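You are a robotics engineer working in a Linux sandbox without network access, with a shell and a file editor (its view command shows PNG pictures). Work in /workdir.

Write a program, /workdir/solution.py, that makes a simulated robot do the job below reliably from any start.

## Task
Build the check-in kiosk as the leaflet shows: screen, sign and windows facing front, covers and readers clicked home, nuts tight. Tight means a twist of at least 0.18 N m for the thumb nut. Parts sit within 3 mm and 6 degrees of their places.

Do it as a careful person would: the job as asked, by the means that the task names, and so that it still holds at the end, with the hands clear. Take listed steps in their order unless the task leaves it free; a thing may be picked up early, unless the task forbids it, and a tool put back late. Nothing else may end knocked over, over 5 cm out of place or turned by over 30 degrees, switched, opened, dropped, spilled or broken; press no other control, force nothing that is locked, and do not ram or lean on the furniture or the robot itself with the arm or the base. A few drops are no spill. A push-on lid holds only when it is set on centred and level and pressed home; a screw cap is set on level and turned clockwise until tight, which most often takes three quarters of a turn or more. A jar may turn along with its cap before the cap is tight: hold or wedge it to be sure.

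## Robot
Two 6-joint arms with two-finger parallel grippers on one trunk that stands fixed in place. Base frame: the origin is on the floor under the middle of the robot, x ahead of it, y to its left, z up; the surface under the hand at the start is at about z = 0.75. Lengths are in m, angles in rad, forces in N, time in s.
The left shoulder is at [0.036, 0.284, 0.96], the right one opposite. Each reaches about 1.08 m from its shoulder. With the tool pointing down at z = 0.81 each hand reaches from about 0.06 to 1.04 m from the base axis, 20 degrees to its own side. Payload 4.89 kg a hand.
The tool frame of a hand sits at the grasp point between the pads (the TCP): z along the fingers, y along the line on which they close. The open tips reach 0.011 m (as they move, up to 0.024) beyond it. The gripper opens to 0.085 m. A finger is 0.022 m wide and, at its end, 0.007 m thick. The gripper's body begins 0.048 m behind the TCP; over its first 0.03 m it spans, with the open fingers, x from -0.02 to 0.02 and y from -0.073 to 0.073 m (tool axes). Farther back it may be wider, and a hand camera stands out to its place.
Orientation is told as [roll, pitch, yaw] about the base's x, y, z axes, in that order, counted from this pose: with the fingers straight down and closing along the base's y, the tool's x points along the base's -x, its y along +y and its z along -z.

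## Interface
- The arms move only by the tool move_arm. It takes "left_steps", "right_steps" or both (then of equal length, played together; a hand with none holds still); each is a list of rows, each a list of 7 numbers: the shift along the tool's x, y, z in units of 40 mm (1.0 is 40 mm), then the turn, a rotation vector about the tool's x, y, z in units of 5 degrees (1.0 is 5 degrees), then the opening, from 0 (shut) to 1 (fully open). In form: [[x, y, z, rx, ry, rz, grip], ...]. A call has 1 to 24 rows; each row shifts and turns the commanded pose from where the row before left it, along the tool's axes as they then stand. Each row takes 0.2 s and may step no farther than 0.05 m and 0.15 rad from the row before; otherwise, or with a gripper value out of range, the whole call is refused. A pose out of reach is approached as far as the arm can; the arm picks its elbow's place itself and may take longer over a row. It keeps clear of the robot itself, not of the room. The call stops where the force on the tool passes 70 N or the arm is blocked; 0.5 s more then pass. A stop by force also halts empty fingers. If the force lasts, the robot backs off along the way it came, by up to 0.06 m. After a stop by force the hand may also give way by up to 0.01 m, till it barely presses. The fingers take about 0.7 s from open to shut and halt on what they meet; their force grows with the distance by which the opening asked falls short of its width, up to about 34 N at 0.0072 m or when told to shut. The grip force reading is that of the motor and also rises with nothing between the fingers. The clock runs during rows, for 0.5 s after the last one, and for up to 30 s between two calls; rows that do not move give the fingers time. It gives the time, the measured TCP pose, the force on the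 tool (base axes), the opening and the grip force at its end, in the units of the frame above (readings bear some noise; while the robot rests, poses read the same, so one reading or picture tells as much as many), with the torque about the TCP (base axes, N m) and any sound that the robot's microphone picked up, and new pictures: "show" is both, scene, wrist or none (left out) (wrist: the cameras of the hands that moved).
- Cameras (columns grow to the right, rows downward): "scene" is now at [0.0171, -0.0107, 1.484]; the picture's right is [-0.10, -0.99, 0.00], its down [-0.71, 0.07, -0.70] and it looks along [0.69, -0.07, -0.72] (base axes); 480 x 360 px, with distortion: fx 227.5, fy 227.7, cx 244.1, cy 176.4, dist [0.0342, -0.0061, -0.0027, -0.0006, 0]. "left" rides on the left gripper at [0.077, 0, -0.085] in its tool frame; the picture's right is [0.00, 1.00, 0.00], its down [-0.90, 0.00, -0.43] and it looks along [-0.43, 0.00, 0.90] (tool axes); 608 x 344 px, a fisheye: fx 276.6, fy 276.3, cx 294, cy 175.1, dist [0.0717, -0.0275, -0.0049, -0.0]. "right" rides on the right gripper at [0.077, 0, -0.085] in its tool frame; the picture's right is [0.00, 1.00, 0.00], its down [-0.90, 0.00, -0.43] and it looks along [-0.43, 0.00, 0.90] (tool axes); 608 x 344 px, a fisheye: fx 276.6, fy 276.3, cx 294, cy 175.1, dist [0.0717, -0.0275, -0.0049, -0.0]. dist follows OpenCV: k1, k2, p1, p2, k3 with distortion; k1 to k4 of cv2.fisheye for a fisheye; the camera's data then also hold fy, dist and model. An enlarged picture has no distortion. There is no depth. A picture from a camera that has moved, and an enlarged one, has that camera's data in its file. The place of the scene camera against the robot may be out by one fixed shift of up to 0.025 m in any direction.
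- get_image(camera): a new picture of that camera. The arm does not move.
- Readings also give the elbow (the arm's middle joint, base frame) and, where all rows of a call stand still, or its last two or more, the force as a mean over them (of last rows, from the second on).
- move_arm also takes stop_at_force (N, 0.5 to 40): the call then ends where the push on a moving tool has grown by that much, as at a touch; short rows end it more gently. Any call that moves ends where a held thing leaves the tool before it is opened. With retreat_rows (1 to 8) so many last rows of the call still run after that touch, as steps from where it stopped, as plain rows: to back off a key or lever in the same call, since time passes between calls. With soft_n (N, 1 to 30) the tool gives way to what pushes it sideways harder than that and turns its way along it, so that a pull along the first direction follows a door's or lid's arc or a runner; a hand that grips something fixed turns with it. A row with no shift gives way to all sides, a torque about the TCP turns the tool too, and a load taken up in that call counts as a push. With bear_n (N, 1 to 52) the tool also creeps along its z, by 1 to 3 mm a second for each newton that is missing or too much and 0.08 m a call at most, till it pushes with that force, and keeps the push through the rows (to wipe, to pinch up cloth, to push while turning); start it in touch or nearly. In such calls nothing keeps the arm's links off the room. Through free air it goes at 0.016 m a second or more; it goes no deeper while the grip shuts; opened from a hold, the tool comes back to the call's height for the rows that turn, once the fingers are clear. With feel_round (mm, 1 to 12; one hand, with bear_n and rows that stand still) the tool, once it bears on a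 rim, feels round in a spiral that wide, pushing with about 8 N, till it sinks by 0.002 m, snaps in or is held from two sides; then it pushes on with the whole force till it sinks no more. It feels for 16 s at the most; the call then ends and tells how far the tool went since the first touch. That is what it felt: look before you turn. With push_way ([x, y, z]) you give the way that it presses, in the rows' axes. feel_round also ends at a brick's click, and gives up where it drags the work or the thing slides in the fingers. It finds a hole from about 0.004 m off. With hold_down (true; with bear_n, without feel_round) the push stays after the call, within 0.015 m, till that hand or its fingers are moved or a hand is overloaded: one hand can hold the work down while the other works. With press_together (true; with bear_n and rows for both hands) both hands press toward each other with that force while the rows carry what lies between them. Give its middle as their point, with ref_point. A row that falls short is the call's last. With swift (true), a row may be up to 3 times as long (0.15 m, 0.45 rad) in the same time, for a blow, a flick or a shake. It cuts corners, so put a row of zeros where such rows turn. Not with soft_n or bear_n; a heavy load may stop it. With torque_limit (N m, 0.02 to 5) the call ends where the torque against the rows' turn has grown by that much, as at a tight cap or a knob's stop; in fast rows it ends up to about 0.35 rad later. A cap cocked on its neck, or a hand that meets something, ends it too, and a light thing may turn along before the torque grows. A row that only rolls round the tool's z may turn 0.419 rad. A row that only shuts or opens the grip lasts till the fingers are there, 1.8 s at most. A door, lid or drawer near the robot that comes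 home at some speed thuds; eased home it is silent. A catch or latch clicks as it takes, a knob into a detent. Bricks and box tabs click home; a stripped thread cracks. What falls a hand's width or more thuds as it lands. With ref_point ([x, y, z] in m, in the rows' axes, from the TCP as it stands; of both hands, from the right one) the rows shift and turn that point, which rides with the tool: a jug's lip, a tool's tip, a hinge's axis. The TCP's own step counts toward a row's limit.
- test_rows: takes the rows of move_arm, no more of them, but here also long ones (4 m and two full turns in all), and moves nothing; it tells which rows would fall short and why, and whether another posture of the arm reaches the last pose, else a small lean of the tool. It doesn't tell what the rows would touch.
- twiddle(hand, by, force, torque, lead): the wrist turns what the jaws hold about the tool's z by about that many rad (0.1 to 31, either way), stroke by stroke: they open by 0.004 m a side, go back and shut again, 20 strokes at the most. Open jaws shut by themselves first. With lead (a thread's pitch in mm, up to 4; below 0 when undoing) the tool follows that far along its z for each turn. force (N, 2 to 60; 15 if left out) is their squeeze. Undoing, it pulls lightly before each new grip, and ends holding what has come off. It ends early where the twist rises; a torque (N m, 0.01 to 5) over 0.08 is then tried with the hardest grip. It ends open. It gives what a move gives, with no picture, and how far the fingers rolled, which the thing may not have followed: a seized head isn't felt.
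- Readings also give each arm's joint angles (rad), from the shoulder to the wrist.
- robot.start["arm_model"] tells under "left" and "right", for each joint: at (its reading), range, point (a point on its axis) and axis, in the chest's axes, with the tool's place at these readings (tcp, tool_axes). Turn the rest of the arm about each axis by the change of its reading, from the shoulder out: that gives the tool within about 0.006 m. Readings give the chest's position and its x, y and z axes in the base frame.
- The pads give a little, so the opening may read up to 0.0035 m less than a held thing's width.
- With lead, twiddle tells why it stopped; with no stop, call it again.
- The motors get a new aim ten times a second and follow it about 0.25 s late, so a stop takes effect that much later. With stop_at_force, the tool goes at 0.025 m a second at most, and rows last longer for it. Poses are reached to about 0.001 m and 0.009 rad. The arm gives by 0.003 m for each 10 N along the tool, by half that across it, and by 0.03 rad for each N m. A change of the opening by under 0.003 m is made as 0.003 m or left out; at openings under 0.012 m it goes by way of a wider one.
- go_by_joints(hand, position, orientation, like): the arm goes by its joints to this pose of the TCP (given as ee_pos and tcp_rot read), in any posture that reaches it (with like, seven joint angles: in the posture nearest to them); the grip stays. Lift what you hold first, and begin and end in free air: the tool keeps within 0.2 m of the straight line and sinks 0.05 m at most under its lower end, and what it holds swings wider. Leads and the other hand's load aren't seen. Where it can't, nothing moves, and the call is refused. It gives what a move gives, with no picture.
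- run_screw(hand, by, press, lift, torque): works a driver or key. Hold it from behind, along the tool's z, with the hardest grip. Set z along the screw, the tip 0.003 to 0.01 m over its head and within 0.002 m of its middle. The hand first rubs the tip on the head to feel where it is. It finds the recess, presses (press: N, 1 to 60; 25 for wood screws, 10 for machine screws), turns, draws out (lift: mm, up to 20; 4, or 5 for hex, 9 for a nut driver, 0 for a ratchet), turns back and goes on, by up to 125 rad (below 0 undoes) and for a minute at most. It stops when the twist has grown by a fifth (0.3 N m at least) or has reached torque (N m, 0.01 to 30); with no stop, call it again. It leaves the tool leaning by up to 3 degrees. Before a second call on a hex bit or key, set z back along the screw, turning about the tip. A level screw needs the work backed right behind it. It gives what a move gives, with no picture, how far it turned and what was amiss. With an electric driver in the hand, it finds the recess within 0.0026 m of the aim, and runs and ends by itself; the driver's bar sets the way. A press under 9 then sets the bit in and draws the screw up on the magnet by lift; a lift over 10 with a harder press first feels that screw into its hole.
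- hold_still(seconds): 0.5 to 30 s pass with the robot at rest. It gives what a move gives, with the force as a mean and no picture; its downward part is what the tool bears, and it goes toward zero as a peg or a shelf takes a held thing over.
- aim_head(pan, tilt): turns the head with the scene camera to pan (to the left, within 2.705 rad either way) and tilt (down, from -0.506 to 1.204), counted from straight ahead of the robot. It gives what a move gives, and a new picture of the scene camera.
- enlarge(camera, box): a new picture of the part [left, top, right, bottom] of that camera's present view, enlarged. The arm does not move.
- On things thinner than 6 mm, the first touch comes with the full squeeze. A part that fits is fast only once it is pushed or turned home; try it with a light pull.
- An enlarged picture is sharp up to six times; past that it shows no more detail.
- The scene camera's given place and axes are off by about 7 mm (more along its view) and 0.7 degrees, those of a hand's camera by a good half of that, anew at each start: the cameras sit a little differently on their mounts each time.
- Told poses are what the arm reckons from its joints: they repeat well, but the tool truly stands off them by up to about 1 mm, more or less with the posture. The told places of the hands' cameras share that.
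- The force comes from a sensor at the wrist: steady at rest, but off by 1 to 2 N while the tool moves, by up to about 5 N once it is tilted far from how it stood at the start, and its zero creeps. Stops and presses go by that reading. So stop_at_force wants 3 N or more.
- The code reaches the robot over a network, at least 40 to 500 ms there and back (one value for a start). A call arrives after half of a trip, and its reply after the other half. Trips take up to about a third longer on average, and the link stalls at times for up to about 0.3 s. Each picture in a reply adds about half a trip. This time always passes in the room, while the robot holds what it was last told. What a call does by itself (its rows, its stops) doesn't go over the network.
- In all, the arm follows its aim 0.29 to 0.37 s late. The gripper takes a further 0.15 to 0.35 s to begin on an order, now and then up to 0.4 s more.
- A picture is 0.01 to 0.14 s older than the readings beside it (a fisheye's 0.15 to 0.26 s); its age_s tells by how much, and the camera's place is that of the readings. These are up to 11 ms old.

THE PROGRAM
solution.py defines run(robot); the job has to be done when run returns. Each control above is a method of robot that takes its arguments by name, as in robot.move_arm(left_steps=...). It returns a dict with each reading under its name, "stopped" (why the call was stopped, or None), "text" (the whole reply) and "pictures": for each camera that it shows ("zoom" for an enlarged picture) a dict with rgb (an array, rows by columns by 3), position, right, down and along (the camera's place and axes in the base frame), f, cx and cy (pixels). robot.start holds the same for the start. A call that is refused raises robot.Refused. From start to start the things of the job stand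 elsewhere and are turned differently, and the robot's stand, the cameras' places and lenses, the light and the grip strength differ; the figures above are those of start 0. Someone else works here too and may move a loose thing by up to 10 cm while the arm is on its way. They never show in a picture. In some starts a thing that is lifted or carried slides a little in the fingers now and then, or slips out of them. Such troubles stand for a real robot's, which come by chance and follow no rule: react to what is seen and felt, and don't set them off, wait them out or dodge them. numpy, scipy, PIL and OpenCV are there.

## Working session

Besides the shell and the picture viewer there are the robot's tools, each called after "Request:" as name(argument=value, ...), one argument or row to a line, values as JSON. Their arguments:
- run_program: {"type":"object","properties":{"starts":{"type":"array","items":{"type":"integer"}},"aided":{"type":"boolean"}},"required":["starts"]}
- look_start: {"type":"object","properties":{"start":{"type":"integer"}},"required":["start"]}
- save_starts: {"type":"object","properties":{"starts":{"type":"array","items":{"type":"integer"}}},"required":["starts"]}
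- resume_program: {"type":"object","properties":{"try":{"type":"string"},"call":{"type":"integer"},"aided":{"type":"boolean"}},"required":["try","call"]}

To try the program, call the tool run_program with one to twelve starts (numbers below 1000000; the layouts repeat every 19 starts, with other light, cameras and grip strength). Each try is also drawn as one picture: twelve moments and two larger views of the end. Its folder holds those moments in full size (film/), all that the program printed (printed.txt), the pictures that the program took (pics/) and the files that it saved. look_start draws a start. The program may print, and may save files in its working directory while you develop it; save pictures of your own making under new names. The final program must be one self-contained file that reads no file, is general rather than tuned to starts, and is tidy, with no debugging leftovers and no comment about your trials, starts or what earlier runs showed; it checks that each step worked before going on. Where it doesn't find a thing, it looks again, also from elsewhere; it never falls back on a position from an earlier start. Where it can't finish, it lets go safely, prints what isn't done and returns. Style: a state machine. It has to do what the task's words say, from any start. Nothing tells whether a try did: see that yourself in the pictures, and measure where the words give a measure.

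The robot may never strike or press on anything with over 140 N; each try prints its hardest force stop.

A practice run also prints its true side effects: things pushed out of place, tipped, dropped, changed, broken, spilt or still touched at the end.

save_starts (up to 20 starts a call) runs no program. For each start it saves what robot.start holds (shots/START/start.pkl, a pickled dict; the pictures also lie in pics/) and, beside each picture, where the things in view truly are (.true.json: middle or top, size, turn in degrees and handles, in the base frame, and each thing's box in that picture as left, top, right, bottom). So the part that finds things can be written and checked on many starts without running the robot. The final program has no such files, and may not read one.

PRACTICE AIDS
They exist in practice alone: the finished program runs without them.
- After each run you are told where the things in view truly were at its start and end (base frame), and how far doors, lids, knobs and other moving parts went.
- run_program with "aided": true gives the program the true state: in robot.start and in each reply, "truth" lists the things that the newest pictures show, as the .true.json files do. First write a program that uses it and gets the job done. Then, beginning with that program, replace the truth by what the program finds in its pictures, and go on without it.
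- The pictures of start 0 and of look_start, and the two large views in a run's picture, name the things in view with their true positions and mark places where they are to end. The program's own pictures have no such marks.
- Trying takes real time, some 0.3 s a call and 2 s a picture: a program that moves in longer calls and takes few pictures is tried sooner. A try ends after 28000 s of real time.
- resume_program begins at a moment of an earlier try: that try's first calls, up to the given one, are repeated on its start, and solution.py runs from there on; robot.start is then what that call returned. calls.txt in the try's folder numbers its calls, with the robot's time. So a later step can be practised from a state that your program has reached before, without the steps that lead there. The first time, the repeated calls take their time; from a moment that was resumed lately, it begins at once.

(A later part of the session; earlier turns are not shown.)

```bash
cd /workdir; cat src/c_vision.py
```

```text
# ---------------------------------------------------------------- edge fitting

CAMERA = pose([0.077, 0, -0.085], np.array([[0, -0.9018, -0.4322], [1, 0, 0], [0, -0.4322, 0.9018]]))
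FAINT = 0.04
PRINTED = 0.17


def sample(image, u, v):
    return cv2.remap(image, u.astype(np.float32), v.astype(np.float32), cv2.INTER_LINEAR,
                     borderMode=cv2.BORDER_REPLICATE)


def line_map(image, faint):
    """Each pixel's edge as a vector at twice its angle, at most 1 long."""
    gx, gy = (cv2.Sobel(image, -1, dx, 1 - dx, scale=0.25) for dx in (1, 0))
    xx, yy, xy = (cv2.transform(a * b, np.ones((1, 3))) for a, b in ((gx, gx), (gy, gy), (gx, gy)))
    return cv2.merge([yy - xx, -2 * xy]) / (xx + yy + faint ** 2)[..., None]


class Camera:
    """A hand camera's place on the tool, and how the base plate's colour looks to it."""

    def __init__(self):
        self.mount = CAMERA.copy()
        self.plate = np.log([150.0, 150.0, 150.0])


class View:
    """An enlarged picture, with where it was taken from and what stood in front of it."""

    def __init__(self, picture, tool, camera, fingers):
        self.rgb = np.ascontiguousarray(picture["rgb"], np.uint8)
        self.f, self.centre = picture["f"], np.array([picture["cx"], picture["cy"]]) - 0.5
        self.tool, self.camera, self.fingers = tool, camera, fingers
        self.size = np.array(self.rgb.shape[1::-1])
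        self._soft = {}
        self.clear = np.ones(self.rgb.shape[:2], np.uint8)
        for corners in fingers.corners().reshape(-1, 8, 3):
            pixels, depth = self.project(corners)
            if depth.min() > 0.01:
                cv2.fillConvexPoly(self.clear, cv2.convexHull(pixels.astype(np.int32)), 0)

    @property
    def pose(self):
        return self.tool @ self.camera.mount

    def soft(self, blur):
        """The picture's logarithm, blurred by about so many pixels."""
        level = int(np.clip(np.round(np.log2(max(blur, 0.1) / 0.8)), 0, 3))
        if level not in self._soft:
            image = np.log(self.rgb.astype(np.float32) + 30)
            self._soft[level] = cv2.GaussianBlur(image, (0, 0), 0.8 * 2 ** level)
        return self._soft[level]

    def project(self, points):
        T = self.pose
        local = (points - T[:3, 3]) @ T[:3, :3]
        depth = np.maximum(local[..., 2], 1e-3)
        return self.f * local[..., :2] / depth[..., None] + self.centre, depth

    def shows(self, points, others=None):
        pixels, _ = self.project(points)
        seen = ((pixels > 4) & (pixels < self.size - 5)).all(1)
        blockers = self.fingers if others is None else self.fingers + others
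        if len(blockers) and seen.any():
            seen[seen] = ~blockers.hide(points[seen], self.pose[:3, 3]).any(1)
        return seen

    def colours(self, points):
        pixels, _ = self.project(points)
        return sample(self.soft(0.8), pixels[:, :1], pixels[:, 1:])[:, 0]

    def trace(self, points, along, reach):
        """Looks across each model edge for the picture's edge.

        Gives the edge's normal in the picture, the found edge's place along that normal, and
        its strength from 0 to 1.
        """
        pixels, depth = self.project(points)
        way = unit(self.project(points + along * MM)[0] - pixels)
        normal = way[:, ::-1] * (1, -1)
        step = max(reach * self.f / np.median(depth) / 9, 0.6)
        ticks = np.arange(-11, 12)
        stretch = max(step, min(3.0, 0.6 * MM * self.f / np.median(depth)), 1.2)
        grid = (pixels[:, None, None] + normal[:, None, None] * (ticks * step)[:, None, None]
                + way[:, None, None] * (np.arange(-2, 3) * stretch)[:, None])
        grid = grid.reshape(len(points), -1, 2)
        patch = sample(self.soft(0.8 * step), grid[..., 0], grid[..., 1]).reshape(-1, len(ticks), 5, 3)
        slope = patch[:, 2:] - patch[:, :-2]
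        mean = slope.mean(2)
        slant = norm(slope[:, :, 3:].mean(2) - slope[:, :, :2].mean(2), axis=2)
        rise = norm(mean, axis=2)
        peak = (rise[:, 1:-1] >= rise[:, :-2]) & (rise[:, 1:-1] > rise[:, 2:])
        clean = np.maximum(rise - 0.5 * slant, 0)[:, 1:-1] ** 2
        strength = peak * clean / (clean + FAINT ** 2)
        nearness = np.exp(-0.5 * (ticks[2:-2] / 6.0) ** 2)
        best = (strength * (0.15 + rise[:, 1:-1]) ** 0.5 * nearness).argmax(1)
        rows = np.arange(len(points))
        a, b, c = (rise[rows, best + k] for k in range(3))
        offset = ticks[2:-2][best] + np.clip(0.5 * (a - c) / np.minimum(a - 2 * b + c, -1e-9), -1, 1)
        return normal, (normal * pixels).sum(1) + offset * step, strength[rows, best]

    def misses(self, points, normal, found):
        """How far, in metres, the found edges lie off the points, and which way that is."""
        pixels, depth = self.project(points)
        flat = (pixels - self.centre) / self.f
        way = np.c_[normal, -(normal * flat).sum(1)] @ self.pose[:3, :3].T
        return (found - (normal * pixels).sum(1)) * depth / self.f, way


def match(shape, T, view, reach, others=None):
    """The shape's edges at pose T paired with the edges of one view."""
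    points, along, index = shape.outline(apply(inv(T), view.pose[:3, 3]))
    seen = view.shows(apply(T, points), others)
    if seen.sum() < 3:
        return None
    points, along = points[seen], along[seen]
    return (points, *view.trace(apply(T, points), along @ T[:3, :3].T, reach), index[seen])


def matches(shape, T, views, reach, others=None):
    pairs = ((view, match(shape, T, view, reach, others)) for view in views)
    return [(view, *pair) for view, pair in pairs if pair is not None]


def agreement(shape, T, views, others=None):
    """The share of the shape's visible edges that the views bear out, and how many are visible."""
    hits = []
    for view, points, normal, found, strength, _ in matches(shape, T, views, 1.2 * MM, others):
        points = apply(T, points)
        slack = 0.4 * MM + 0.7 * view.project(points)[1] / view.f
        hits.append(strength * np.exp(-0.5 * (view.misses(points, normal, found)[0] / slack) ** 2))
    hits = np.concatenate(hits + [[]])
    return hits.sum() / (len(hits) + 5), len(hits)


def around(T, middle, axes, spans, steps):
    """Poses near T: shifted along two axes and turned about a third (mm and degrees)."""
    ticks = [np.arange(-(span // step), span // step + 1) * step for span, step in zip(spans, steps)]
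    shifts = (ticks[0][:, None, None] * axes[0] + ticks[1][:, None] * axes[1]).reshape(-1, 3) * MM
    poses = np.array([pose(middle) @ turned(axes[2], turn) @ pose(-middle) @ T for turn in ticks[2]])
    poses = np.repeat(poses[:, None], len(shifts), 1)
    poses[..., :3, 3] += shifts
    return poses.reshape(-1, 4, 4)


def hunt(shape, poses, views, blur, others=None):
    """The one of these poses whose edges the views, blurred by so many mm, bear out best."""
    T, votes = poses[len(poses) // 2], np.zeros(len(poses))
    for view in views:
        points, along, _ = shape.outline(apply(inv(T), view.pose[:3, 3]))
        seen = np.flatnonzero(view.shows(apply(T, points), others))
        if len(seen) < 3:
            continue
        seen = seen[::len(seen) // 150 + 1]
        ends = np.r_[points[seen], points[seen] + along[seen] * MM]
        pixels, depth = view.project(ends @ poses[:, :3, :3].transpose(0, 2, 1) + poses[:, None, :3, 3])
        pixels, ahead = np.split(pixels, 2, 1)
        u, v = np.moveaxis(unit(ahead - pixels), 2, 0)
        sigma = max(blur * MM * view.f / np.median(depth), 0.8)
        lines = line_map(cv2.GaussianBlur(view.soft(0.8), (0, 0), sigma), FAINT / sigma)
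        lines = sample(lines * view.clear[..., None], pixels[..., 0], pixels[..., 1])
        votes += (lines[..., 0] * (u * u - v * v) + lines[..., 1] * 2 * u * v).sum(1)
    return poses[votes.argmax()]


def belief(spread, axes=np.eye(3)):
    """The weight of knowing a pose within so many mm along, and degrees about, the axes."""
    frame = np.kron(np.eye(2), axes)
    return frame @ np.diag(np.multiply(spread, [MM] * 3 + [np.pi / 180] * 3) ** -2.0) @ frame.T


FREE = belief((20, 20, 20, 20, 20, 20))
LEVEL = belief((20, 20, 20, 0.05, 0.05, 20))
ON_TOP = belief((20, 20, 0.05, 0.02, 0.02, 20))


def solve(shape, T, pairs, reach, first, weight, camera=None):
    """Moves T, and the camera on its mount if one is given, to close the gaps between paired edges."""
    for _ in range(3):
        middle = apply(T, shape.mid)
        drift = np.r_[middle - apply(first, shape.mid), rotvec(T[:3, :3] @ first[:3, :3].T)]
        H, g = np.eye(12) * 1e4, np.r_[-weight @ drift, np.zeros(6)]
        H[:6, :6] = weight
        for view, points, normal, found, strength, _ in pairs:
            points, eye = apply(T, points), view.pose
            miss, way = view.misses(points, normal, found)
            J = np.c_[way, np.cross(points - middle, way), np.zeros((len(way), 6))]
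            if camera is not None:
                J[:, 6:] = -np.c_[way @ eye[:3, :3], np.cross(points - eye[:3, 3], way) @ eye[:3, :3]]
            noise = 0.1 * MM + 0.3 * norm(middle - eye[:3, 3]) / view.f
            trust = strength / (1 + (miss / (0.3 * reach)) ** 2) ** 2 * shape.spacing / 15 / noise ** 2
            H += J.T @ (J * trust[:, None])
            g += J.T @ (trust * miss)
        step = np.linalg.solve(H, g)
        T = pose(middle + step[:3], rot(step[3:6])) @ pose(-middle) @ T
        if camera is not None:
            camera.mount = camera.mount @ pose(step[6:9], rot(step[9:]))
    return T


def fit(shape, T, views, reaches, others=None, weight=FREE, first=None, camera=None):
    """The pose near T that lays the shape's edges on those found within each reach (mm) in turn."""
    first = T if first is None else first
    for reach in np.multiply(reaches, MM):
        T = solve(shape, T, matches(shape, T, views, reach, others), reach, first, weight, camera)
    return T


def calibrate(camera, views, T):
    """Finds how a camera truly sits on its hand from views of the base; gives the base's pose."""
    shape, pairs = BASE.shape, []
    for view in views:
        ray = unit(T[:3, 3] - view.pose[:3, 3])
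        poses = [around(shifted(T, ray * far * MM), T[:3, 3], (X, Y, Z), (22, 22, 2), (2, 2, 1))
                 for far in (-16, -8, 0, 8, 16)]
        seen = hunt(shape, np.concatenate(poses), [view], 0.8)
        pairs += matches(shape, fit(shape, seen, [view], (3, 2, 2, 1.5)), [view], 1.5 * MM)
    for reach in (0.1, 0.02, 0.005):
        T = solve(shape, T, pairs, reach, T, LEVEL, camera)
    T = fit(shape, T, views, (2, 1.5, 1, 1), weight=LEVEL, camera=camera)
    plate = apply(T, np.mgrid[-60:61:10, -35:36:10, 14:15].reshape(3, -1).T * MM)
    camera.plate = np.median(np.concatenate([view.colours(plate) for view in views]), 0)
    return T


def tint(logs):
    """Red over green, blue over green, and brightness."""
    return np.stack([logs[..., 0] - logs[..., 1], logs[..., 2] - logs[..., 1], logs.mean(-1)], -1)


def top_tint(kind, T, views, others):
    """The colour of the side that is uppermost."""
    solid = kind.body.at(T)
    up = np.abs(solid.axes[0, 2]).argmax()
    grid = np.insert(np.mgrid[-0.7:0.7:5j, -0.7:0.7:5j].reshape(2, -1).T, up, np.sign(solid.axes[0, 2, up]), 1)
    points = solid.mid + (grid * solid.half) @ solid.axes[0].T
    seen = [(view, points[view.shows(points, others)]) for view in views]
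    colours = [view.colours(points) - view.camera.plate for view, points in seen if len(points)]
    return np.median(tint(np.concatenate(colours)), 0) if colours else kind.colour[0]


def print_contrast(kind, T, views, others):
    """How much the place where the print should be stands out from its surround; None if unseen."""
    middle, normal, wide, high = kind.face
    grid = np.mgrid[-0.5:0.5:11j, -0.5:0.5:11j].reshape(2, -1).T
    rim = grid[np.abs(grid).max(1) == 0.5]
    flat = np.r_[grid * (wide - 2, high - 2), rim * (wide + 4, high + 4)]
    points = apply(T, (middle + flat @ [X, np.cross(normal, X)]) * MM)
    values, weights = [], []
    for view in views:
        square_on = unit(view.pose[:3, 3] - points.mean(0)) @ T[:3, :3] @ normal
        if square_on > 0.3 and view.shows(points, others).mean() > 0.9:
            inside, outside = np.split(view.colours(points), [len(grid)])
            values.append(norm(inside.mean(0) - np.median(outside, 0)))
            weights.append(square_on ** 2)
    return np.average(values, weights=weights) if values else None


# ---------------------------------------------------------------- searching the table

class Relief:
    """The edges and colours that several views agree on, level by level above the table.

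    What the known solids take up or hide is left out.
    """

    CELL, STEP, WAYS, MARGIN = 2 * MM, 3 * MM, 12, 0.25

    def __init__(self, views, low, high, known=Boxes()):
        self.views, self.low, self.known = views, np.array(low), known.corners().reshape(-1, 8, 3)
        self.cells = np.ceil((np.array(high) - low) / self.CELL).astype(int)
        self.pad = round(self.MARGIN / self.CELL)
        self.levels = {}

    def level(self, k):
        if k not in self.levels:
            total = np.zeros((*self.cells[::-1], 6), np.float32)
            for view in self.views:
                self._lay(view, TABLE + k * self.STEP, total)
            lines = [np.round(127 * total[..., i] / (total[..., 5] + 0.3)).astype(np.int8) for i in (0, 1)]
            self.levels[k] = lines, tint(total[..., 2:5] / (total[..., 5:] + 0.001)).astype(np.float16)
        return self.levels[k]

    def edges(self, k, way):
        """How strong, from 0 to 7, the edges are that run one way at one level, padded and in one row."""
        (a, b), turn = self.level(k)[0], way * 2 * np.pi / self.WAYS
        strength = cv2.addWeighted(a, np.cos(turn) / 16, b, np.sin(turn) / 16, 0)
        return np.pad(np.clip(strength, 0, 7).view(np.uint8), self.pad).ravel()

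    def _lay(self, view, height, total):
        eye, fine = view.pose, self.CELL / 2
        corners = np.array([(0, 0), (1, 0), (0, 1), (1, 1)]) * view.size
        rays = np.c_[(corners - view.centre) / view.f, np.ones(4)] @ eye[:3, :3].T
        ground = eye[:2, 3] + rays[:, :2] * (eye[2, 3] - height) / np.maximum(-rays[:, 2:], 0.2)
        first = np.clip((ground.min(0) - self.low) // self.CELL, 0, self.cells).astype(int)
        last = np.clip((ground.max(0) - self.low) // self.CELL, 0, self.cells).astype(int)
        if (last - first).min() < 2 or eye[2, 3] < height + 0.08:
            return
        origin = np.r_[self.low + first * self.CELL - fine / 2, height]
        lens = np.array([[view.f, 0, view.centre[0]], [0, view.f, view.centre[1]], [0, 0, 1]])
        plane = lens @ eye[:3, :3].T @ np.c_[X * fine, Y * fine, origin - eye[:3, 3]]
        size, flags = tuple(last - first), cv2.INTER_LINEAR | cv2.WARP_INVERSE_MAP
        flat = cv2.warpPerspective(view.soft(0.8), plane, tuple(2 * (last - first)), flags=flags,
                                   borderMode=cv2.BORDER_REPLICATE)
        lines = line_map(flat, 1.5 * FAINT)
        lines, flat = (cv2.resize(v, size, interpolation=cv2.INTER_AREA) for v in (lines, flat))
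        clear = cv2.warpPerspective(view.clear, plane @ np.diag([2, 2, 1]), size, flags=flags)
        above = self.known[self.known[..., 2].max(1) > height - self.STEP] - eye[:3, 3]
        drop = eye[2, 3] - height
        shadows = eye[:2, 3] + above[..., :2] * drop / np.clip(-above[..., 2:], 0.03, drop)
        for corners in np.round((shadows - self.low) / self.CELL - first).astype(np.int32):
            hull = cv2.convexHull(corners)
            cv2.polylines(cv2.fillConvexPoly(clear, hull, 0), [hull], True, 0, 2)
        layer = np.dstack([lines, flat - view.camera.plate.astype(np.float32), np.ones_like(clear)])
        total[first[1]:last[1], first[0]:last[0]] += layer * clear[..., None]

    def search(self, kind, poses, count, yaws=None):
        """The likeliest places for a thing that rests in one of these poses, turned any way."""
        shape, wide = kind.shape, self.cells[0] + 2 * self.pad
        length, edges = self.cells[1] * wide, functools.lru_cache(100)(self.edges)
        best = np.zeros(self.cells[::-1], np.float32)
        which = np.zeros((*self.cells[::-1], 2), np.int16)
        for n, T in enumerate(poses):
            points, along, _ = shape.outline(apply(inv(T), 3 * Z))
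            points, along = apply(T, points), along @ T[:3, :3].T
            chosen = np.flatnonzero(np.abs(along[:, 2]) < 0.6)
            chosen = chosen[np.linspace(0, len(chosen) - 1, 36).round().astype(int)]
            points, along = points[chosen], along[chosen]
            levels = np.round((points[:, 2] - TABLE) / self.STEP).astype(int)
            spins = sum(np.allclose(S[:3, :3] @ T[2, :3], T[2, :3]) for S in kind.same)
            step = np.degrees(3 * MM / norm(points[:, :2], axis=1).max())
            top, top_yaw = np.zeros(length, np.uint8), np.zeros(length, np.int16)
            for yaw in yaws or range(0, 360 // spins, max(round(step), 1)):
                cells = np.round(apply(turned(Z, yaw), points)[:, :2] / self.CELL).astype(int)
                starts = (cells[:, 1] + self.pad) * wide + cells[:, 0]
                ways = (np.arctan2(along[:, 1], along[:, 0]) + np.radians(yaw)) / np.pi * self.WAYS
                votes = np.zeros(length, np.uint8)
                for k, way, start in zip(levels, ways.round().astype(int) % self.WAYS, starts):
                    votes += edges(k, way)[start:start + length]
                np.putmask(top_yaw, votes > top, yaw)
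                np.maximum(top, votes, out=top)
            top, top_yaw = (v.reshape(-1, wide)[:, self.pad:-self.pad] for v in (top, top_yaw))
            patch = int(np.clip(0.7 * np.ptp(points[:, :2], axis=0).min() / self.CELL, 2, 12))
            tints = self.level(np.sort(levels)[18])[1].astype(np.float32)
            score = top * (0.4 + 0.6 * cv2.blur(kind.likeness(tints), (patch, patch)))
            better = score > best
            best[better], which[better, 0], which[better, 1] = score[better], n, top_yaw[better]
        found = []
        for _ in range(count):
            row, column = np.unravel_index(best.argmax(), best.shape)
            n, yaw = which[row, column]
            place = self.low + np.array([column, row]) * self.CELL
            found.append((best[row, column], shifted(turned(Z, yaw) @ poses[n], np.r_[place, 0])))
            cv2.circle(best, (int(column), int(row)), 7, 0, -1)
        return found


def likelihood(kind, T, views, others):
    """How well edges and colour bear out a thing at this pose, from 0 to 1."""
    return agreement(kind.shape, T, views, others)[0] * (0.4 + 0.6 * kind.likeness(top_tint(kind, T, views, others)))


def facing(kind, T, views, others):
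    """The likeliest of the poses that look like T, and whether the print was plainly seen."""
    options = []
    for turn in kind.alike:
        guess = fit(kind.shape, T @ turn, views, (2, 1.5, 1.2), others)
        contrast = kind.face and print_contrast(kind, guess, views, others)
        printed = 0 if contrast is None else np.interp(contrast - PRINTED, (-0.1, 0.15, 1), (-0.2, 0.3, 0.6))
        options.append((*agreement(kind.shape, guess, views, others), printed, guess))
    edges = np.mean([option[1] for option in options]) + 1

    def merit(option):
        share, count, printed, guess = option
        return (share - 0.35) * count / edges + printed + 0.015 * guess[2, 2]

    _, _, printed, T = max(options, key=merit)
    return T, printed > 0.15


def examine(kind, T, views, others):
    """Fits a thing near T whichever way it faces; gives how well it is borne out, and its pose."""
    shape = kind.shape
    views = [view for view in views if view.shows(apply(T, shape.mid[None]))[0] or shape.size.max() > 0.1]
    T = facing(kind, fit(shape, T, views, (5, 4, 3, 2, 1.5), others), views, others)[0]
    return likelihood(kind, T, views, others), T


def settle(kind, T, views, others):
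    """Fits a thing closely: level if that is borne out about as well as any tilt."""
    shape, up = kind.shape, np.abs(T[2, :3]).argmax()
    axes = rot(swing(T[:3, up] * np.sign(T[2, up]), Z)) @ T[:3, :3]
    middle = apply(T, shape.mid)
    level = [shifted(kind.resting(axes, TABLE + height), middle * (1, 1, 0)) for height in (0, BOARD)]
    level.append(pose(middle - axes @ shape.mid, axes))
    fits = []
    for reaches in ((2, 1.5, 1, 1), (5, 3, 2, 1.5, 1)):
        for guess in level:
            if abs(apply(guess, shape.mid)[2] - middle[2]) < 7 * MM:
                fits.append((0.05, fit(shape, guess, views, reaches, others, LEVEL)))
        fits.append((0, fit(shape, T, views, reaches, others)))
    return max(fits, key=lambda entry: entry[0] + agreement(shape, entry[1], views, others)[0])[1]


def locate(kind, T, views, others):
    """The pose of a thing that was at T or near it: it may have shifted, turned or come to lean since."""
    shape, best = kind.shape, settle(kind, T, views, others)
    score = likelihood(kind, best, views, others) + 0.1
    spans = np.where(shape.size > 0.08, 35, 17.5)
    for order in ([0, 1, 2], [1, 2, 0], [2, 0, 1]):
        if score > 0.85:
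            break
        turn = min(np.degrees(5 * MM / norm(shape.size[order[:2]])), 5.5)
        poses = around(best, apply(best, shape.mid), best[:3, :3].T[order],
                       (*spans[order[:2]], 8 * turn), (2.5, 2.5, turn))
        found = settle(kind, examine(kind, hunt(shape, poses, views, 1.2, others), views, others)[1], views, others)
        score, best = max((score, best), (likelihood(kind, found, views, others), found), key=lambda entry: entry[0])
    return best


def slide(shape, T, tool, views, others):
    """The pose of a part that was at T between the pads, and may have slid or swung there since."""
    axes = tool[:3, :3]
    x, y, z = axes.T
    turn = min(np.degrees(3 * MM / norm(shape.size)), 2.5)
    poses = around(T, apply(tool, 0.01 * Z), (x, z, y), (12, 18, 11 * turn), (1.2, 1.2, turn))
    firm, loose = belief((0.5, 0.7, 0.5, 0.3, 0.5, 0.4), axes), belief((5, 0.7, 5, 0.3, 8, 0.4), axes)
    guesses = (T, firm), (T, loose), (hunt(shape, poses, views, 0.5, others), loose)
    fits = [fit(shape, guess, views, (2, 1.5, 1, 1), others, weight) for guess, weight in guesses]
    doubt = 0.08 if len(views) > 1 else 0.15
    return max(fits, key=lambda found: agreement(shape, found, views, others)[0]
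               - doubt * min(shape.travel(T, found) / 0.006, 1))
```

```bash
cd /workdir; cat src/d_arm.py src/e_bench.py
```

```text
# ---------------------------------------------------------------- the arms

FULL_OPEN = 0.085
UPPER_ARM, FOREARM, WRIST_SIDE, WRIST_LINK, HAND = 0.425, 0.392, 0.134, 0.1, 0.242
ROLL_LIMIT = 2.98


def tip_reach(width):
    """How far the fingertips stand beyond the TCP at this opening."""
    return np.sqrt(0.0575 ** 2 - (width / 2 - 0.0055) ** 2) - 0.033


def finger_boxes(width):
    half, tip = width / 2, tip_reach(width)
    rows = [((0, half + 0.004, tip - 0.0055), (0.011, 0.004, 0.0055)),
            ((0, half + 0.0075, tip - 0.0245), (0.011, 0.0075, 0.0135)),
            ((0, half + 0.016, tip - 0.052), (0.019, 0.016, 0.014)),
            ((0, 0.033 + half / 8, -0.07), (0.02, 0.033 + half / 8, 0.026))]
    mids = np.array([m for m, _ in rows])
    return Boxes(np.r_[mids, mids * (1, -1, 1)], [h for _, h in rows] * 2)


def bar(start, end, radius, side):
    along = unit(end - start)
    side = unit(side - along * (side @ along))
    return Boxes((start + end) / 2, (radius, radius, norm(end - start) / 2),
                 np.c_[side, np.cross(along, side), along][None])


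HAND_BOXES = (Boxes([(0, 0, -0.17), (-0.04, 0, -0.1)], [(0.04, 0.04, 0.08), (0.014, 0.02, 0.025)])
              + Boxes((0, 0, -0.015), (0.016, 0.016, 0.016)).at(CAMERA)
              + bar(np.array([0.03, 0, -0.12]), np.array([0.08, 0, -0.1]), 0.008, Y))


def hand_boxes(width):
    return finger_boxes(width) + HAND_BOXES


class Arm:
    """One arm: its kinematics, its latest readings and its camera."""

    def __init__(self, robot, side):
        self.robot, self.side = robot, side
        self.mirror = np.array([1.0, 1.0 if side == "right" else -1.0, 1.0])
        first_joint = robot.start["arm_model"][side]["point"][0]
        self.shoulder = np.add(robot.start["chest position"], first_joint)
        self.lens = robot.start["pictures"][side]
        self.camera = Camera()
        self.parked = pose(np.array([0.36, -0.56, 1.12]) * self.mirror, FINGERS_DOWN)
        self.grip = 1.0
        self.heard = ""
        self.other = None
        self.read(robot.start)

    def read(self, reply):
        turn = Rotation.from_euler("xyz", reply[self.side + "_tcp_rot"]).as_matrix()
        self.tool = pose(reply[self.side + "_ee_pos"], turn @ FINGERS_DOWN)
        self.force = np.array(reply.get(self.side + "_mean force", reply[self.side + "_ft_force"]))
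        self.width = reply[self.side + "_grip_width"]

    def joints(self, T):
        """The elbow-up posture for a tool pose, or None where there is none."""
        x, z = T[:3, 0] * self.mirror, T[:3, 2] * self.mirror
        wrist = (T[:3, 3] - self.shoulder) * self.mirror - HAND * z
        out = np.hypot(wrist[0], wrist[1])
        if out < 0.25:
            return None
        pan = np.arctan2(wrist[1], wrist[0]) - np.arcsin(WRIST_SIDE / out)
        ahead, side = np.array([np.cos(pan), np.sin(pan), 0]), np.array([-np.sin(pan), np.cos(pan), 0])
        link = unit(np.cross(z, side))
        end = wrist - WRIST_LINK * link - WRIST_SIDE * side
        stretch = norm(end)
        if not 0.25 < stretch < UPPER_ARM + FOREARM - 0.006 or abs(z @ side) > 0.93:
            return None
        bend = np.arccos((UPPER_ARM ** 2 + stretch ** 2 - FOREARM ** 2) / (2 * UPPER_ARM * stretch))
        rise = np.arctan2(end[2], end @ ahead) + bend
        elbow = UPPER_ARM * (np.cos(rise) * ahead + np.sin(rise) * Z)
        roll = np.arctan2(-x @ np.cross(z, link), -x @ link) * self.mirror[1]
        points = np.array([elbow, end, wrist]) * self.mirror + self.shoulder
        return dict(roll=roll, stretch=stretch, points=points, side=side * self.mirror,
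                    link=link * self.mirror)

    def reaches(self, T, slack=0.0):
        joints = self.joints(T)
        return joints is not None and abs(joints["roll"]) < ROLL_LIMIT + slack

    def link_boxes(self, T):
        joints = self.joints(T)
        if joints is None:
            return Boxes()
        (elbow, end, wrist), side, link = joints["points"], joints["side"], joints["link"]
        return (bar(self.shoulder + 0.138 * side, elbow + 0.138 * side, 0.06, side)
                + bar(elbow - 0.06 * side, elbow + 0.2 * side, 0.06, Z)
                + bar(elbow, end, 0.048, side)
                + bar(end - 0.06 * side, end + 0.1 * side, 0.042, link)
                + bar(wrist - 0.16 * link, wrist, 0.042, side)
                + bar(wrist - 0.06 * T[:3, 2], wrist + 0.05 * T[:3, 2], 0.042, link))

    def body(self, T=None, width=None):
        T = self.tool if T is None else T
        return hand_boxes(self.width if width is None else width).at(T) + self.link_boxes(T)

    def line(self, A, B, step=0.045):
        """Poses from A to B, rolling the way round that the wrist's range allows."""
        lean = swing(A[:3, 2], B[:3, 2])
        twist = rotvec((rot(lean) @ A[:3, :3]).T @ B[:3, :3])[2]
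        first, last = self.joints(A), self.joints(B)
        if first and last:
            twist += 2 * np.pi * np.round((last["roll"] - first["roll"] - twist) / (2 * np.pi))
        way = B[:3, 3] - A[:3, 3]
        count = int(np.ceil(max(norm(way) / step, np.hypot(norm(lean), twist) / 0.135, 1)))
        return [pose(A[:3, 3] + way * s, rot(lean * s) @ A[:3, :3] @ rot(Z * twist * s))
                for s in np.arange(1, count + 1) / count]

    def call(self, name, **arguments):
        reply = getattr(self.robot, name)(**arguments)
        self.read(reply)
        self.other.read(reply)
        self.heard += reply.get("heard") or ""
        return reply

    def play(self, path, **options):
        """Runs through the poses, from where the tool now is; ends early at a stop."""
        rows = []
        for A, B in zip([self.tool] + path, path):
            step = inv(A) @ B
            row = [*step[:3, 3] / 0.04, *np.degrees(rotvec(step[:3, :3])) / 5, self.grip]
            rows.append([round(float(v), 5) for v in row])
        for start in range(0, len(rows), 24):
            reply = self.call("move_arm", **{self.side + "_steps": rows[start:start + 24]}, **options)
            if reply["stopped"]:
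                break
        return reply

    def go(self, *poses, step=0.045, rest=2, **options):
        path = []
        for A, B in zip((self.tool,) + poses, poses):
            path += [A] * bool(path) + self.line(A, B, step)
        return self.play(path + [path[-1]] * rest, **options)

    def open(self, width):
        """Sets the opening, unless it is so already."""
        grip = float(np.clip(width / FULL_OPEN, 0, 1))
        if grip != self.grip:
            self.grip = grip
            self.play([self.tool] * 3)

    def aim(self, target, distance, yaw, lean, above=0.15):
        """The tool pose whose camera sees the target along a ray leaning from straight down."""
        ray = CAMERA[:3, :3] @ (0, -np.sin(above), np.cos(above))
        axes = rot(Z * yaw) @ FINGERS_DOWN @ rot(Y * (np.arctan2(-ray[0], ray[2]) - lean))
        return pose(target - axes @ (ray * distance + CAMERA[:3, 3]), axes)

    def look(self, target, radius):
        """An enlarged picture of the ball round the target."""
        local = apply(inv(self.tool @ self.camera.mount), target)
        off = angle(local, Z)
        bent = off * (1 + sum(k * off ** (2 * i + 2) for i, k in enumerate(self.lens["dist"][:4])))
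        middle = np.array([self.lens["cx"], self.lens["cy"]]) + self.lens["f"] * bent * unit(local[:2])
        size = np.array(self.lens["rgb"].shape[1::-1])
        middle = np.clip(middle, 30, size - 30)
        half = np.minimum(max(self.lens["f"] * np.arctan(radius / norm(local)), 40),
                          np.minimum(middle, size - middle))
        box = [int(v) for v in (*(middle - half), *(middle + half))]
        picture = self.robot.enlarge(camera=self.side, box=box)["pictures"]["zoom"]
        fingers = finger_boxes(self.width).grown(0.002).at(self.tool)
        return View(picture, self.tool, self.camera, fingers + self.other.body())


# ---------------------------------------------------------------- what stands on the table

WORK_AREA = (0.3, -0.8), (1.12, 0.7)
GLIMPSED, SEEN = 0.33, 0.42


class Thing:
    def __init__(self, kind, T):
        self.kind, self.pose = kind, T

    @property
    def boxes(self):
        return self.kind.shape.solids.at(self.pose)

    @property
    def middle(self):
        return apply(self.pose, self.kind.shape.mid)


class Bench:
    """The base with what is fitted to it, the loose parts, and the fixtures round them."""

    def __init__(self):
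        self.base = None
        self.fitted = []
        self.kiosk = BASE.shape
        self.loose = []
        self.boards = []
        self.mirages = []
        self.fixtures = Boxes((0.9, 0, TABLE - 0.2), (0.7, 1.0, 0.2))

    def add_fitted(self, place):
        self.fitted.append(place)
        self.kiosk = Shape(BASE.shape.spacing).join(BASE.shape, np.eye(4))
        for fitted in self.fitted:
            self.kiosk.join(fitted.kind.shape, fitted.pose)
        self.kiosk.done()

    def obstacles(self, without=None, racks=True):
        boxes = self.fixtures if self.base is None else self.fixtures + self.kiosk.solids.at(self.base)
        for thing in self.loose + self.boards * racks:
            if thing is not without:
                boxes += thing.boxes
        return boxes

    def missing(self, kind):
        wanted = sum(place.kind is kind for place in LEAFLET_STEPS if place not in self.fitted)
        return wanted - sum(thing.kind is kind for thing in self.loose)

    def spot(self, kind, groups, relief, count=1, spare=2):
        """Up to so many new things of a kind, from the likeliest places that nothing known takes up."""
        known, found = self.obstacles(), []
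        taken = self.obstacles(racks=False)
        for poses in groups:
            free = (T for _, T in relief.search(kind, poses, 20) if kind.shape.solids.at(T).clearance(taken) > -0.012)
            found += [examine(kind, T, relief.views, known) for T in itertools.islice(free, count + spare)]
        things = []
        for score, T in sorted(found, key=lambda entry: -entry[0]):
            thing = Thing(kind, T)
            mistaken = any(other.kind is kind and norm(other.middle - thing.middle) < 8 * MM for other in self.mirages)
            if score > GLIMPSED and len(things) < count and not mistaken and thing.boxes.clearance(taken) > -5 * MM:
                things.append(thing)
                taken += thing.boxes
        return things

    def spot_parts(self, relief):
        """Adds the parts that are still wanted but not known."""
        for kind in LOOSE_KINDS:
            if self.missing(kind) > 0:
                any_side = kind in (PACK, BLOCK, HOLDER, ORANGE_READER, ROLL)
                self.loose += self.spot(kind, [kind.stances(any_side)], relief, self.missing(kind))

    def spot_leaflet(self, relief):
        stance = LEAFLET.resting(rot(X * np.radians(-30)), TABLE + 4 * MM)
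        poses = [T for _, T in relief.search(LEAFLET, [stance], 8, range(-130, -50))]
        best = max(poses, key=lambda T: agreement(LEAFLET.shape, T, relief.views)[0])
        self.fixtures += LEAFLET.shape.solids.at(best).grown((0.03, 0.01, 0.01))

    def spot_boards(self, relief):
        """Follows each board from a part that stands in one of its racks, or else looks for the board itself."""
        for kind, racked, at in BOARDS:
            poses = [pose((*thing.pose[:2, 3], TABLE), rot(Z * heading(thing.pose)) @ turn) @ pose(np.multiply(at, -MM))
                     for thing in self.loose if thing.kind is racked and abs(thing.pose[2, 2]) > 0.95 for turn in HALF_TURN]
            if not poses:
                poses = [T for _, T in relief.search(kind, [kind.resting(np.eye(3))], 16)
                         if all(gap(T, board.pose)[0] > kind.shape.size[0] for board in self.boards)]
            others = self.obstacles()
            poses = [fit(kind.shape, T, relief.views, (6, 4, 3, 2), others, ON_TOP) for T in poses]
            poses.sort(key=lambda T: -agreement(kind.shape, T, relief.views, others)[0])
            self.boards += [Thing(kind, T) for T in poses[:1]]
```

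```bash
cd /workdir; cat src/f_plan.py
```

```text
# ---------------------------------------------------------------- planning grasps and moves

STEEPEST = np.radians(62)
RISE = 0.045
MARGIN = 0.025
BACK_OFF = 0.06
OFF_CENTRE = 1.5
LOW_THINGS = TABLE + 0.075
WAYS_OUT = [0.008 * unit(way) for way in itertools.product((0, -1, 1), (0, -1, 1), (1, 0)) if any(way)]


def way_up(tool):
    """The direction nearest to straight up in which a thing slides out from between the pads."""
    return unit(Z - tool[2, 1] * tool[:3, 1])


@functools.cache
def grasps(kind):
    """Tool poses in the part's own frame, with the width between the pads and how poor the hold is."""
    pad = np.mgrid[-10:11:2, 0:1, -36:0:2].reshape(3, -1).T * MM
    solids, seen, found = kind.shape.solids, set(), []
    for (along, height, axis, width), sign in itertools.product(kind.grips, (1, -1)):
        y, width, centre = sign * axis, width * MM, np.array([along, 0, height]) * MM
        palm, holds = hand_boxes(width + 6 * MM), []
        for degrees in np.arange(0, 360, 15 if along else 7.5):
            z = rot(y * np.radians(degrees)) @ (Y if axis[2] else -Z)
            axes = np.c_[np.cross(y, z), y, z]
            twins = {tuple(np.round(S @ pose(centre, axes), 3).ravel() + 0) for S in kind.same}
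            if twins & seen:
                continue
            seen |= twins
            for aside, bite in itertools.product((0, -5, 5, -10, 10, -16, 16), (13, 9, 5, 2, -1, -4)):
                tips = pose(centre + axes @ (aside * MM, 0, bite * MM), axes)
                touching = min((solids.depth(apply(tips, pad + side * (width / 2 - 1.5 * MM))).max(1) > 0).sum()
                               for side in (Y, -Y))
                tool = tips @ pose(-tip_reach(width) * Z)
                if touching > 12 and palm.at(tool).clearance(solids, 0.01) > 2 * MM:
                    holds.append((touching, tool, width, 25 / touching + 0.03 * abs(aside) + OFF_CENTRE * bool(along)))
        enough = min(28, 0.35 * max((hold[0] for hold in holds), default=0))
        found += [hold[1:] for hold in holds if hold[0] >= enough]
    return tuple(np.array(column) for column in zip(*found))


class Stop:
    """One end of a move: a pose of the part, and what it costs each hand to hold it there.

    The hand comes and goes along the way up; it needs that much rise, and opens by that much.
    """

    def __init__(self, kind, T, obstacles, rise=RISE, opening=0.012, steepest=STEEPEST, poorest=np.inf):
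        self.kind, self.pose, self.rise, self.opening = kind, T, rise, opening
        self.obstacles = obstacles
        tools, self.widths, self.poorness = grasps(kind)
        self.tools = T @ kind.same[:, None] @ tools
        tilt = np.arccos(np.clip(-self.tools[..., 2, 2], -1, 1))
        level = np.abs(self.tools[..., 2, 1]) < 0.5
        usable = (tilt <= steepest) & level & (self.poorness < poorest)
        self.tilt_cost = np.where(usable, 0.8 * tilt + tilt ** 2, np.inf)
        self.least = self.tilt_cost.min(0)
        self.known = {}

    def hold(self, arm, n):
        """The cost of holding the part here with grasp n, and the tool's pose for it."""
        if (arm, n) not in self.known:
            options = []
            for s in np.flatnonzero(np.isfinite(self.tilt_cost[:, n])):
                tool = self.tools[s, n]
                ends = [arm.joints(T) for T in (tool, shifted(tool, way_up(tool) * self.rise))]
                if all(joints and abs(joints["roll"]) < ROLL_LIMIT for joints in ends):
                    strain = 8 * max(max(joints["stretch"] for joints in ends) - 0.77, 0)
                    options.append((self.tilt_cost[s, n] + strain + 0.02 * ends[0]["roll"] ** 2, s))
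            best = (np.inf, None)
            for cost, s in sorted(options):
                if cost < best[0]:
                    cost += self._crowding(arm, self.tools[s, n], self.widths[n])
                    best = min(best, (cost, self.tools[s, n]), key=lambda entry: entry[0])
            self.known[arm, n] = best
        return self.known[arm, n]

    def choices(self, arm):
        """The best hold of each sort, as its cost, its grasp and the tool's pose in the part's frame."""
        best = {}
        for n in np.argsort(self.poorness + self.least)[:np.isfinite(self.least).sum()]:
            tool = grasps(self.kind)[0][n]
            sort = (*np.round(2 * tool[:3, 1:3].ravel()), round(tool[0, 3] / 0.012))
            if sort not in best:
                cost, tool = self.hold(arm, n)
                if tool is not None:
                    best[sort] = cost + self.poorness[n], n, inv(self.pose) @ tool
        return list(best.values())

    def _crowding(self, arm, tool, width):
        hand = hand_boxes(width + self.opening)
        tips = np.arange(len(hand)) < 8
        room = 0.01
        for height in np.arange(0, self.rise, 0.012):
            boxes = hand.at(shifted(tool, way_up(tool) * height))
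            room = min(room, boxes[~tips].clearance(self.obstacles, 0.01),
                       boxes[tips].clearance(self.obstacles, 0.01) + 3 * MM)
            if room < 4 * MM:
                return np.inf
        if arm.link_boxes(tool).clearance(self.obstacles + arm.other.body(arm.other.parked)) < 0.01:
            return np.inf
        return 0.8 * (1 - room / 0.01) ** 2 / 0.36


class Move:
    """One hand's carrying of a part from one stop to another; in a sequel the other hand takes it on."""

    def __init__(self, cost, arm, n, start, end, sequel=None):
        self.cost, self.arm, self.n, self.start, self.end, self.sequel = cost, arm, n, start, end, sequel
        self.width = start.widths[n]
        self.pick, self.put = start.hold(arm, n)[1], end.hold(arm, n)[1]


def best_move(start, end, arms, patience=1500):
    poorness = start.poorness
    bounds = poorness + start.least + end.least
    best = None
    for n in np.argsort(bounds)[:patience]:
        for arm, reluctance in zip(arms, (0, 0.25)):
            limit = best.cost - 0.02 if best else np.inf
            if bounds[n] >= limit:
                return best
            if bounds[n] + reluctance >= limit:
                continue
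            cost = poorness[n] + reluctance + end.hold(arm, n)[0]
            if cost + start.least[n] < limit and cost + start.hold(arm, n)[0] < limit:
                best = Move(cost + start.hold(arm, n)[0], arm, n, start, end)
    return best


def backed_off(tool, by=BACK_OFF):
    return tool @ pose(-by * Z)


def share(shape, tools, widths):
    """Whether two hands can hold a part together like this, and each let go of it and draw back."""
    if not 0.8 < angle(tools[0][:3, 2], tools[1][:3, 2]) < 2.7:
        return False
    for (own, width), (other, its_width) in itertools.permutations(zip(tools, widths)):
        hand, holding = hand_boxes(width + 0.016), hand_boxes(its_width).at(other)
        for by in np.linspace(0, BACK_OFF, 5):
            leaving = hand.at(backed_off(own, by))
            if leaving.clearance(holding, 0.01) < 7 * MM or leaving.clearance(shape.solids, 0.01) < 3 * MM:
                return False
    return True


def meeting(shape, arms, tools, obstacles, base):
    """The cost and the part's pose where two hands that share it like this come together most easily."""
    down, across = unit(tools[0][:3, 2] + tools[1][:3, 2]), unit(tools[0][:3, 2] - tools[1][:3, 2])
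    inward = Y * arms[0].mirror[1]
    level = np.c_[np.cross(-Z, inward), inward, -Z] @ np.c_[np.cross(down, across), across, down].T
    options = []
    for x, y, z, yaw, lean, tip in itertools.product((-0.06, -0.12), (0, -0.19, 0.19), (0.14, 0.22, 0.3),
                                                     (0, -0.6, 0.6), (0, -0.4), (0, -0.35, 0.35)):
        axes = rot(Z * yaw) @ rot(Y * lean) @ rot(X * tip) @ level
        cost = (abs(yaw) + abs(lean) + abs(tip)) / 3 + 2 * (z - x - 0.2)
        options.append((cost, pose(base[:3, 3] + (x, y, z) - axes @ shape.mid, axes)))
    for cost, T in sorted(options, key=lambda option: option[0]):
        ends = [(arm, T @ tool) for arm, tool in zip(arms, tools)]
        if all(arm.reaches(at, -0.2) and arm.reaches(backed_off(at), -0.2) for arm, at in ends):
            bodies = [arm.body(at, FULL_OPEN) for arm, at in ends]
            room = [(bodies[0] + bodies[1] + shape.solids.at(T)).clearance(obstacles, 0.05)]
            room += [arm.link_boxes(at).clearance(body, 0.05) for (arm, at), body in zip(ends, bodies[::-1])]
            if min(room) > 0.04:
                return cost, T
    return np.inf, None


def best_handover(start, end, arms, base):
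    """Two moves that meet in the air, where one hand takes the part from the other."""
    kind, pairs, best = start.kind, [], None
    for giver, reluctance in zip(arms, (0, 0.25)):
        for (cost, n, give), (more, m, take) in itertools.product(start.choices(giver), end.choices(giver.other)):
            pairs += [(cost + 2 * more + reluctance, giver, n, m, (give, S @ take)) for S in kind.same]
    for cost, giver, n, m, tools in sorted(pairs, key=lambda pair: pair[0]):
        if best and cost > best.cost - 0.4:
            break
        if share(kind.shape, tools, start.widths[[n, m]]):
            more, T = meeting(kind.shape, (giver, giver.other), tools, start.obstacles, base)
            if cost + more < (best.cost if best else np.inf):
                air = Stop(kind, T, start.obstacles, rise=0)
                air.known = {(giver, n): (0, T @ tools[0]), (giver.other, m): (0, T @ tools[1])}
                best = Move(cost + more, giver, n, start, air, Move(0, giver.other, m, air, end))
    return best


def free_spots(bench, thing):
    """Places on the boards with room round them, the roomiest and nearest first."""
    others = bench.obstacles(thing)
    standing = others[others.corners()[:, 2].reshape(-1, 8).max(1) > TABLE + BOARD + 4 * MM]
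    grid = np.mgrid[-75:76:15, -105:106:15, 20:21].reshape(3, -1).T * MM
    spots = []
    for board in bench.boards:
        points = apply(board.pose, grid)
        room = np.minimum(-standing.depth(points).max(1), 0.11)
        merit = room - 0.05 * norm(points - thing.middle, axis=1)
        for _ in range(2):
            k = merit.argmax()
            spots.append((merit[k], (*points[k, :2], 0)))
            merit[norm(points - points[k], axis=1) < 0.06] = -1
    return [spot for _, spot in sorted(spots, reverse=True)]


def layovers(bench, thing, rests):
    """For each free spot, the stops at which the part rests there on one of these sides."""
    kind, others = thing.kind, bench.obstacles(thing)
    for spot in free_spots(bench, thing):
        poses = [shifted(turned(Z, yaw) @ kind.resting(R, TABLE + BOARD), spot)
                 for R in rests for yaw in range(0, 360, 45)]
        yield [Stop(kind, T, others) for T in poses
               if kind.shape.solids.at(shifted(T, 0.01 * Z)).clearance(others) > 0.008]


def plan_move(bench, thing, place, arms):
    """The next move toward its place: straight there, or to where it can be gripped anew."""
    kind, others = thing.kind, bench.obstacles(thing)
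    goal = Stop(kind, bench.base @ place.pose, others, place.depth + 0.025, 0.007,
                0.02 if kind is NUT else STEEPEST, OFF_CENTRE)
    half_in = norm((thing.middle - apply(goal.pose, kind.shape.mid))[:2]) < 0.01
    start = Stop(kind, thing.pose, others, max(RISE, goal.rise * half_in), 0.007 if half_in else 0.012)
    direct = best_move(start, goal, arms)
    if direct:
        return direct, True
    for stops in layovers(bench, thing, [R for R in kind.rests() if kind.steady(R)]):
        firsts = [move for stop in stops if (move := best_move(start, stop, arms, 150))]
        lasts = {stop: move for stop in stops if (move := best_move(stop, goal, arms, 150))}
        routes = [(move.cost + lasts[move.end].cost, move) for move in firsts if move.end in lasts]
        if not routes:
            routes = [(move.cost + between.cost + last.cost, move) for move in firsts for last in lasts.values()
                      if (between := best_move(move.end, last.start, arms, 30))]
        if routes:
            return min(routes, key=lambda route: route[0])[1], False
    return best_handover(start, goal, arms, bench.base), False


def plan_aside(bench, thing, move):
    """A move with the same hold that takes the part back, or if it came through the air, to a free spot."""
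    stops = [move.start] if move.start.rise else itertools.chain(*layovers(bench, thing, [np.eye(3)]))
    stop = next((stop for stop in stops if stop.hold(move.arm, move.n)[1] is not None), move.end)
    return Move(0, move.arm, move.n, move.start, stop)


def plan_path(arm, goal, obstacles, load):
    """Corners of a free way from where the hand is to the goal: out of the crowd, across, and in."""
    hand = hand_boxes(arm.width) + load
    obstacles += arm.other.body()

    def room(T):
        return (hand.at(T) + arm.link_boxes(T)).clearance(obstacles) if arm.reaches(T, 0.05) else -1

    def way_out(T, toward):
        corners, last = [T], None
        for _ in range(25):
            if room(T) > MARGIN and hand.at(T).corners()[:, 2].min() > LOW_THINGS:
                break
            way = max(WAYS_OUT, key=lambda way: room(shifted(T, way)) + way @ (0.25 * Z + 0.1 * toward))
            T = shifted(T, way)
            corners, last = corners[:len(corners) - (way is last)] + [T], way
        return corners

    def raised(T, height, least):
        T = shifted(T, Z * (height - T[2, 3]))
        toward = unit((arm.shoulder - T[:3, 3]) * (1, 1, 0))
        for pull in np.arange(least, 0.25, 0.01):
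            if arm.reaches(shifted(T, toward * pull)):
                break
        return shifted(T, toward * pull)

    inward = unit((arm.shoulder - arm.tool[:3, 3]) * (1, 1, 0))
    eased = (shifted(arm.tool, inward * pull) @ turned(Z, roll) for pull in (0, 0.01, 0.03) for roll in (0, 8, -8))
    first = next((T for T in eased if arm.reaches(T, 0.05)), arm.tool)
    ahead = unit((goal[:3, 3] - first[:3, 3]) * (1, 1, 0)) * bool(len(load))
    out, back = way_out(first, ahead), way_out(goal, -ahead)[::-1]
    start, end = out[-1], back[0]
    heights = np.arange(max(start[2, 3], end[2, 3]), 1.24, 0.025)
    routes = [[]] + [[raised(start, height, 0), raised(end, height, 0)] for height in heights]
    routes += [[raised(start, height, 0), raised(start, height, pull), raised(end, height, pull),
                raised(end, height, 0)] for pull in (0.06, 0.14) for height in heights]
    for margin, route in itertools.product((0.8 * MARGIN, 0.3 * MARGIN), routes):
        legs = (arm.line(A, B, 0.015) for A, B in zip([start] + route, route + [end]))
        if all(room(T) > margin for leg in legs for T in leg):
            return out[np.allclose(first, arm.tool):] + route + back
    return None


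def viewpoints(arm, target, sides, obstacles):
    """Free tool poses whose camera sees the target from these sides, in their order."""
    hand, now = hand_boxes(FULL_OPEN), arm.joints(arm.tool)
    ray = CAMERA[:3, :3] @ (0, -np.sin(0.2), np.cos(0.2))
    obstacles += arm.other.body()
    for side, distance in itertools.product(sides, (0.23, 0.3, 0.37)):
        eye, options = target + side * distance, []
        for yaw in np.radians(np.arange(0, 360, 30)):
            axes = rot(Z * yaw) @ FINGERS_DOWN
            axes = rot(swing(axes @ ray, -side)) @ axes
            T = pose(eye - axes @ CAMERA[:3, 3], axes)
            if arm.reaches(T, -0.1):
                roll = arm.joints(T)["roll"] - (now["roll"] if now else 0)
                options.append((angle(axes[:, 2], -Z) + 0.15 * abs(roll), T))
        for cost, T in sorted(options, key=lambda option: option[0]):
            if cost < 1.3 and (hand.at(T) + arm.link_boxes(T)).clearance(obstacles, 0.04) > 0.03:
                yield T
                break


def open_sides(arm, target, radius, side, obstacles):
    """Directions from the target that nothing screens: that side first, then ever nearer to overhead."""
    easiest = unit(unit((arm.shoulder - target) * (1, 1, 0)) * 0.4 + Z)
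    screens = obstacles[obstacles.depth(target[None])[0] < -radius / 4]
    sides = (unit(unit(side) * (1 - blend) + easiest * blend) for blend in (0, 0.25, 0.5, 0.75))
    return [side for side in sides if not screens.hide(target[None], target + 0.25 * side).any()] + [easiest]


def telling_sides(shape, T, tool, screens):
    """Directions from a held part, those first from which a second camera tells best how it has slid."""
    middle, (x, y, z) = apply(T, shape.mid), tool[:3, :3].T

    def knowledge(eye):
        points, along, _ = shape.outline(apply(inv(T), eye))
        points, along = apply(T, points), along @ T[:3, :3].T
        way = unit(np.cross(along, points - eye))
        J = np.c_[way @ x, way @ z, np.cross(points - middle, way) @ y * 2 / norm(shape.size)]
        J = J[~screens.hide(points, eye).any(1)]
        return J.T @ J

    own = knowledge(apply(tool, CAMERA[:3, 3]))
    sides = [unit(rot(Z * k * np.pi / 8) @ X + rise * Z) for k in range(16) for rise in (0.45, 0.8, 1.3)]
    return sorted(sides, key=lambda side: -np.linalg.eigvalsh(0.3 * own + knowledge(middle + 0.27 * side))[0])
```

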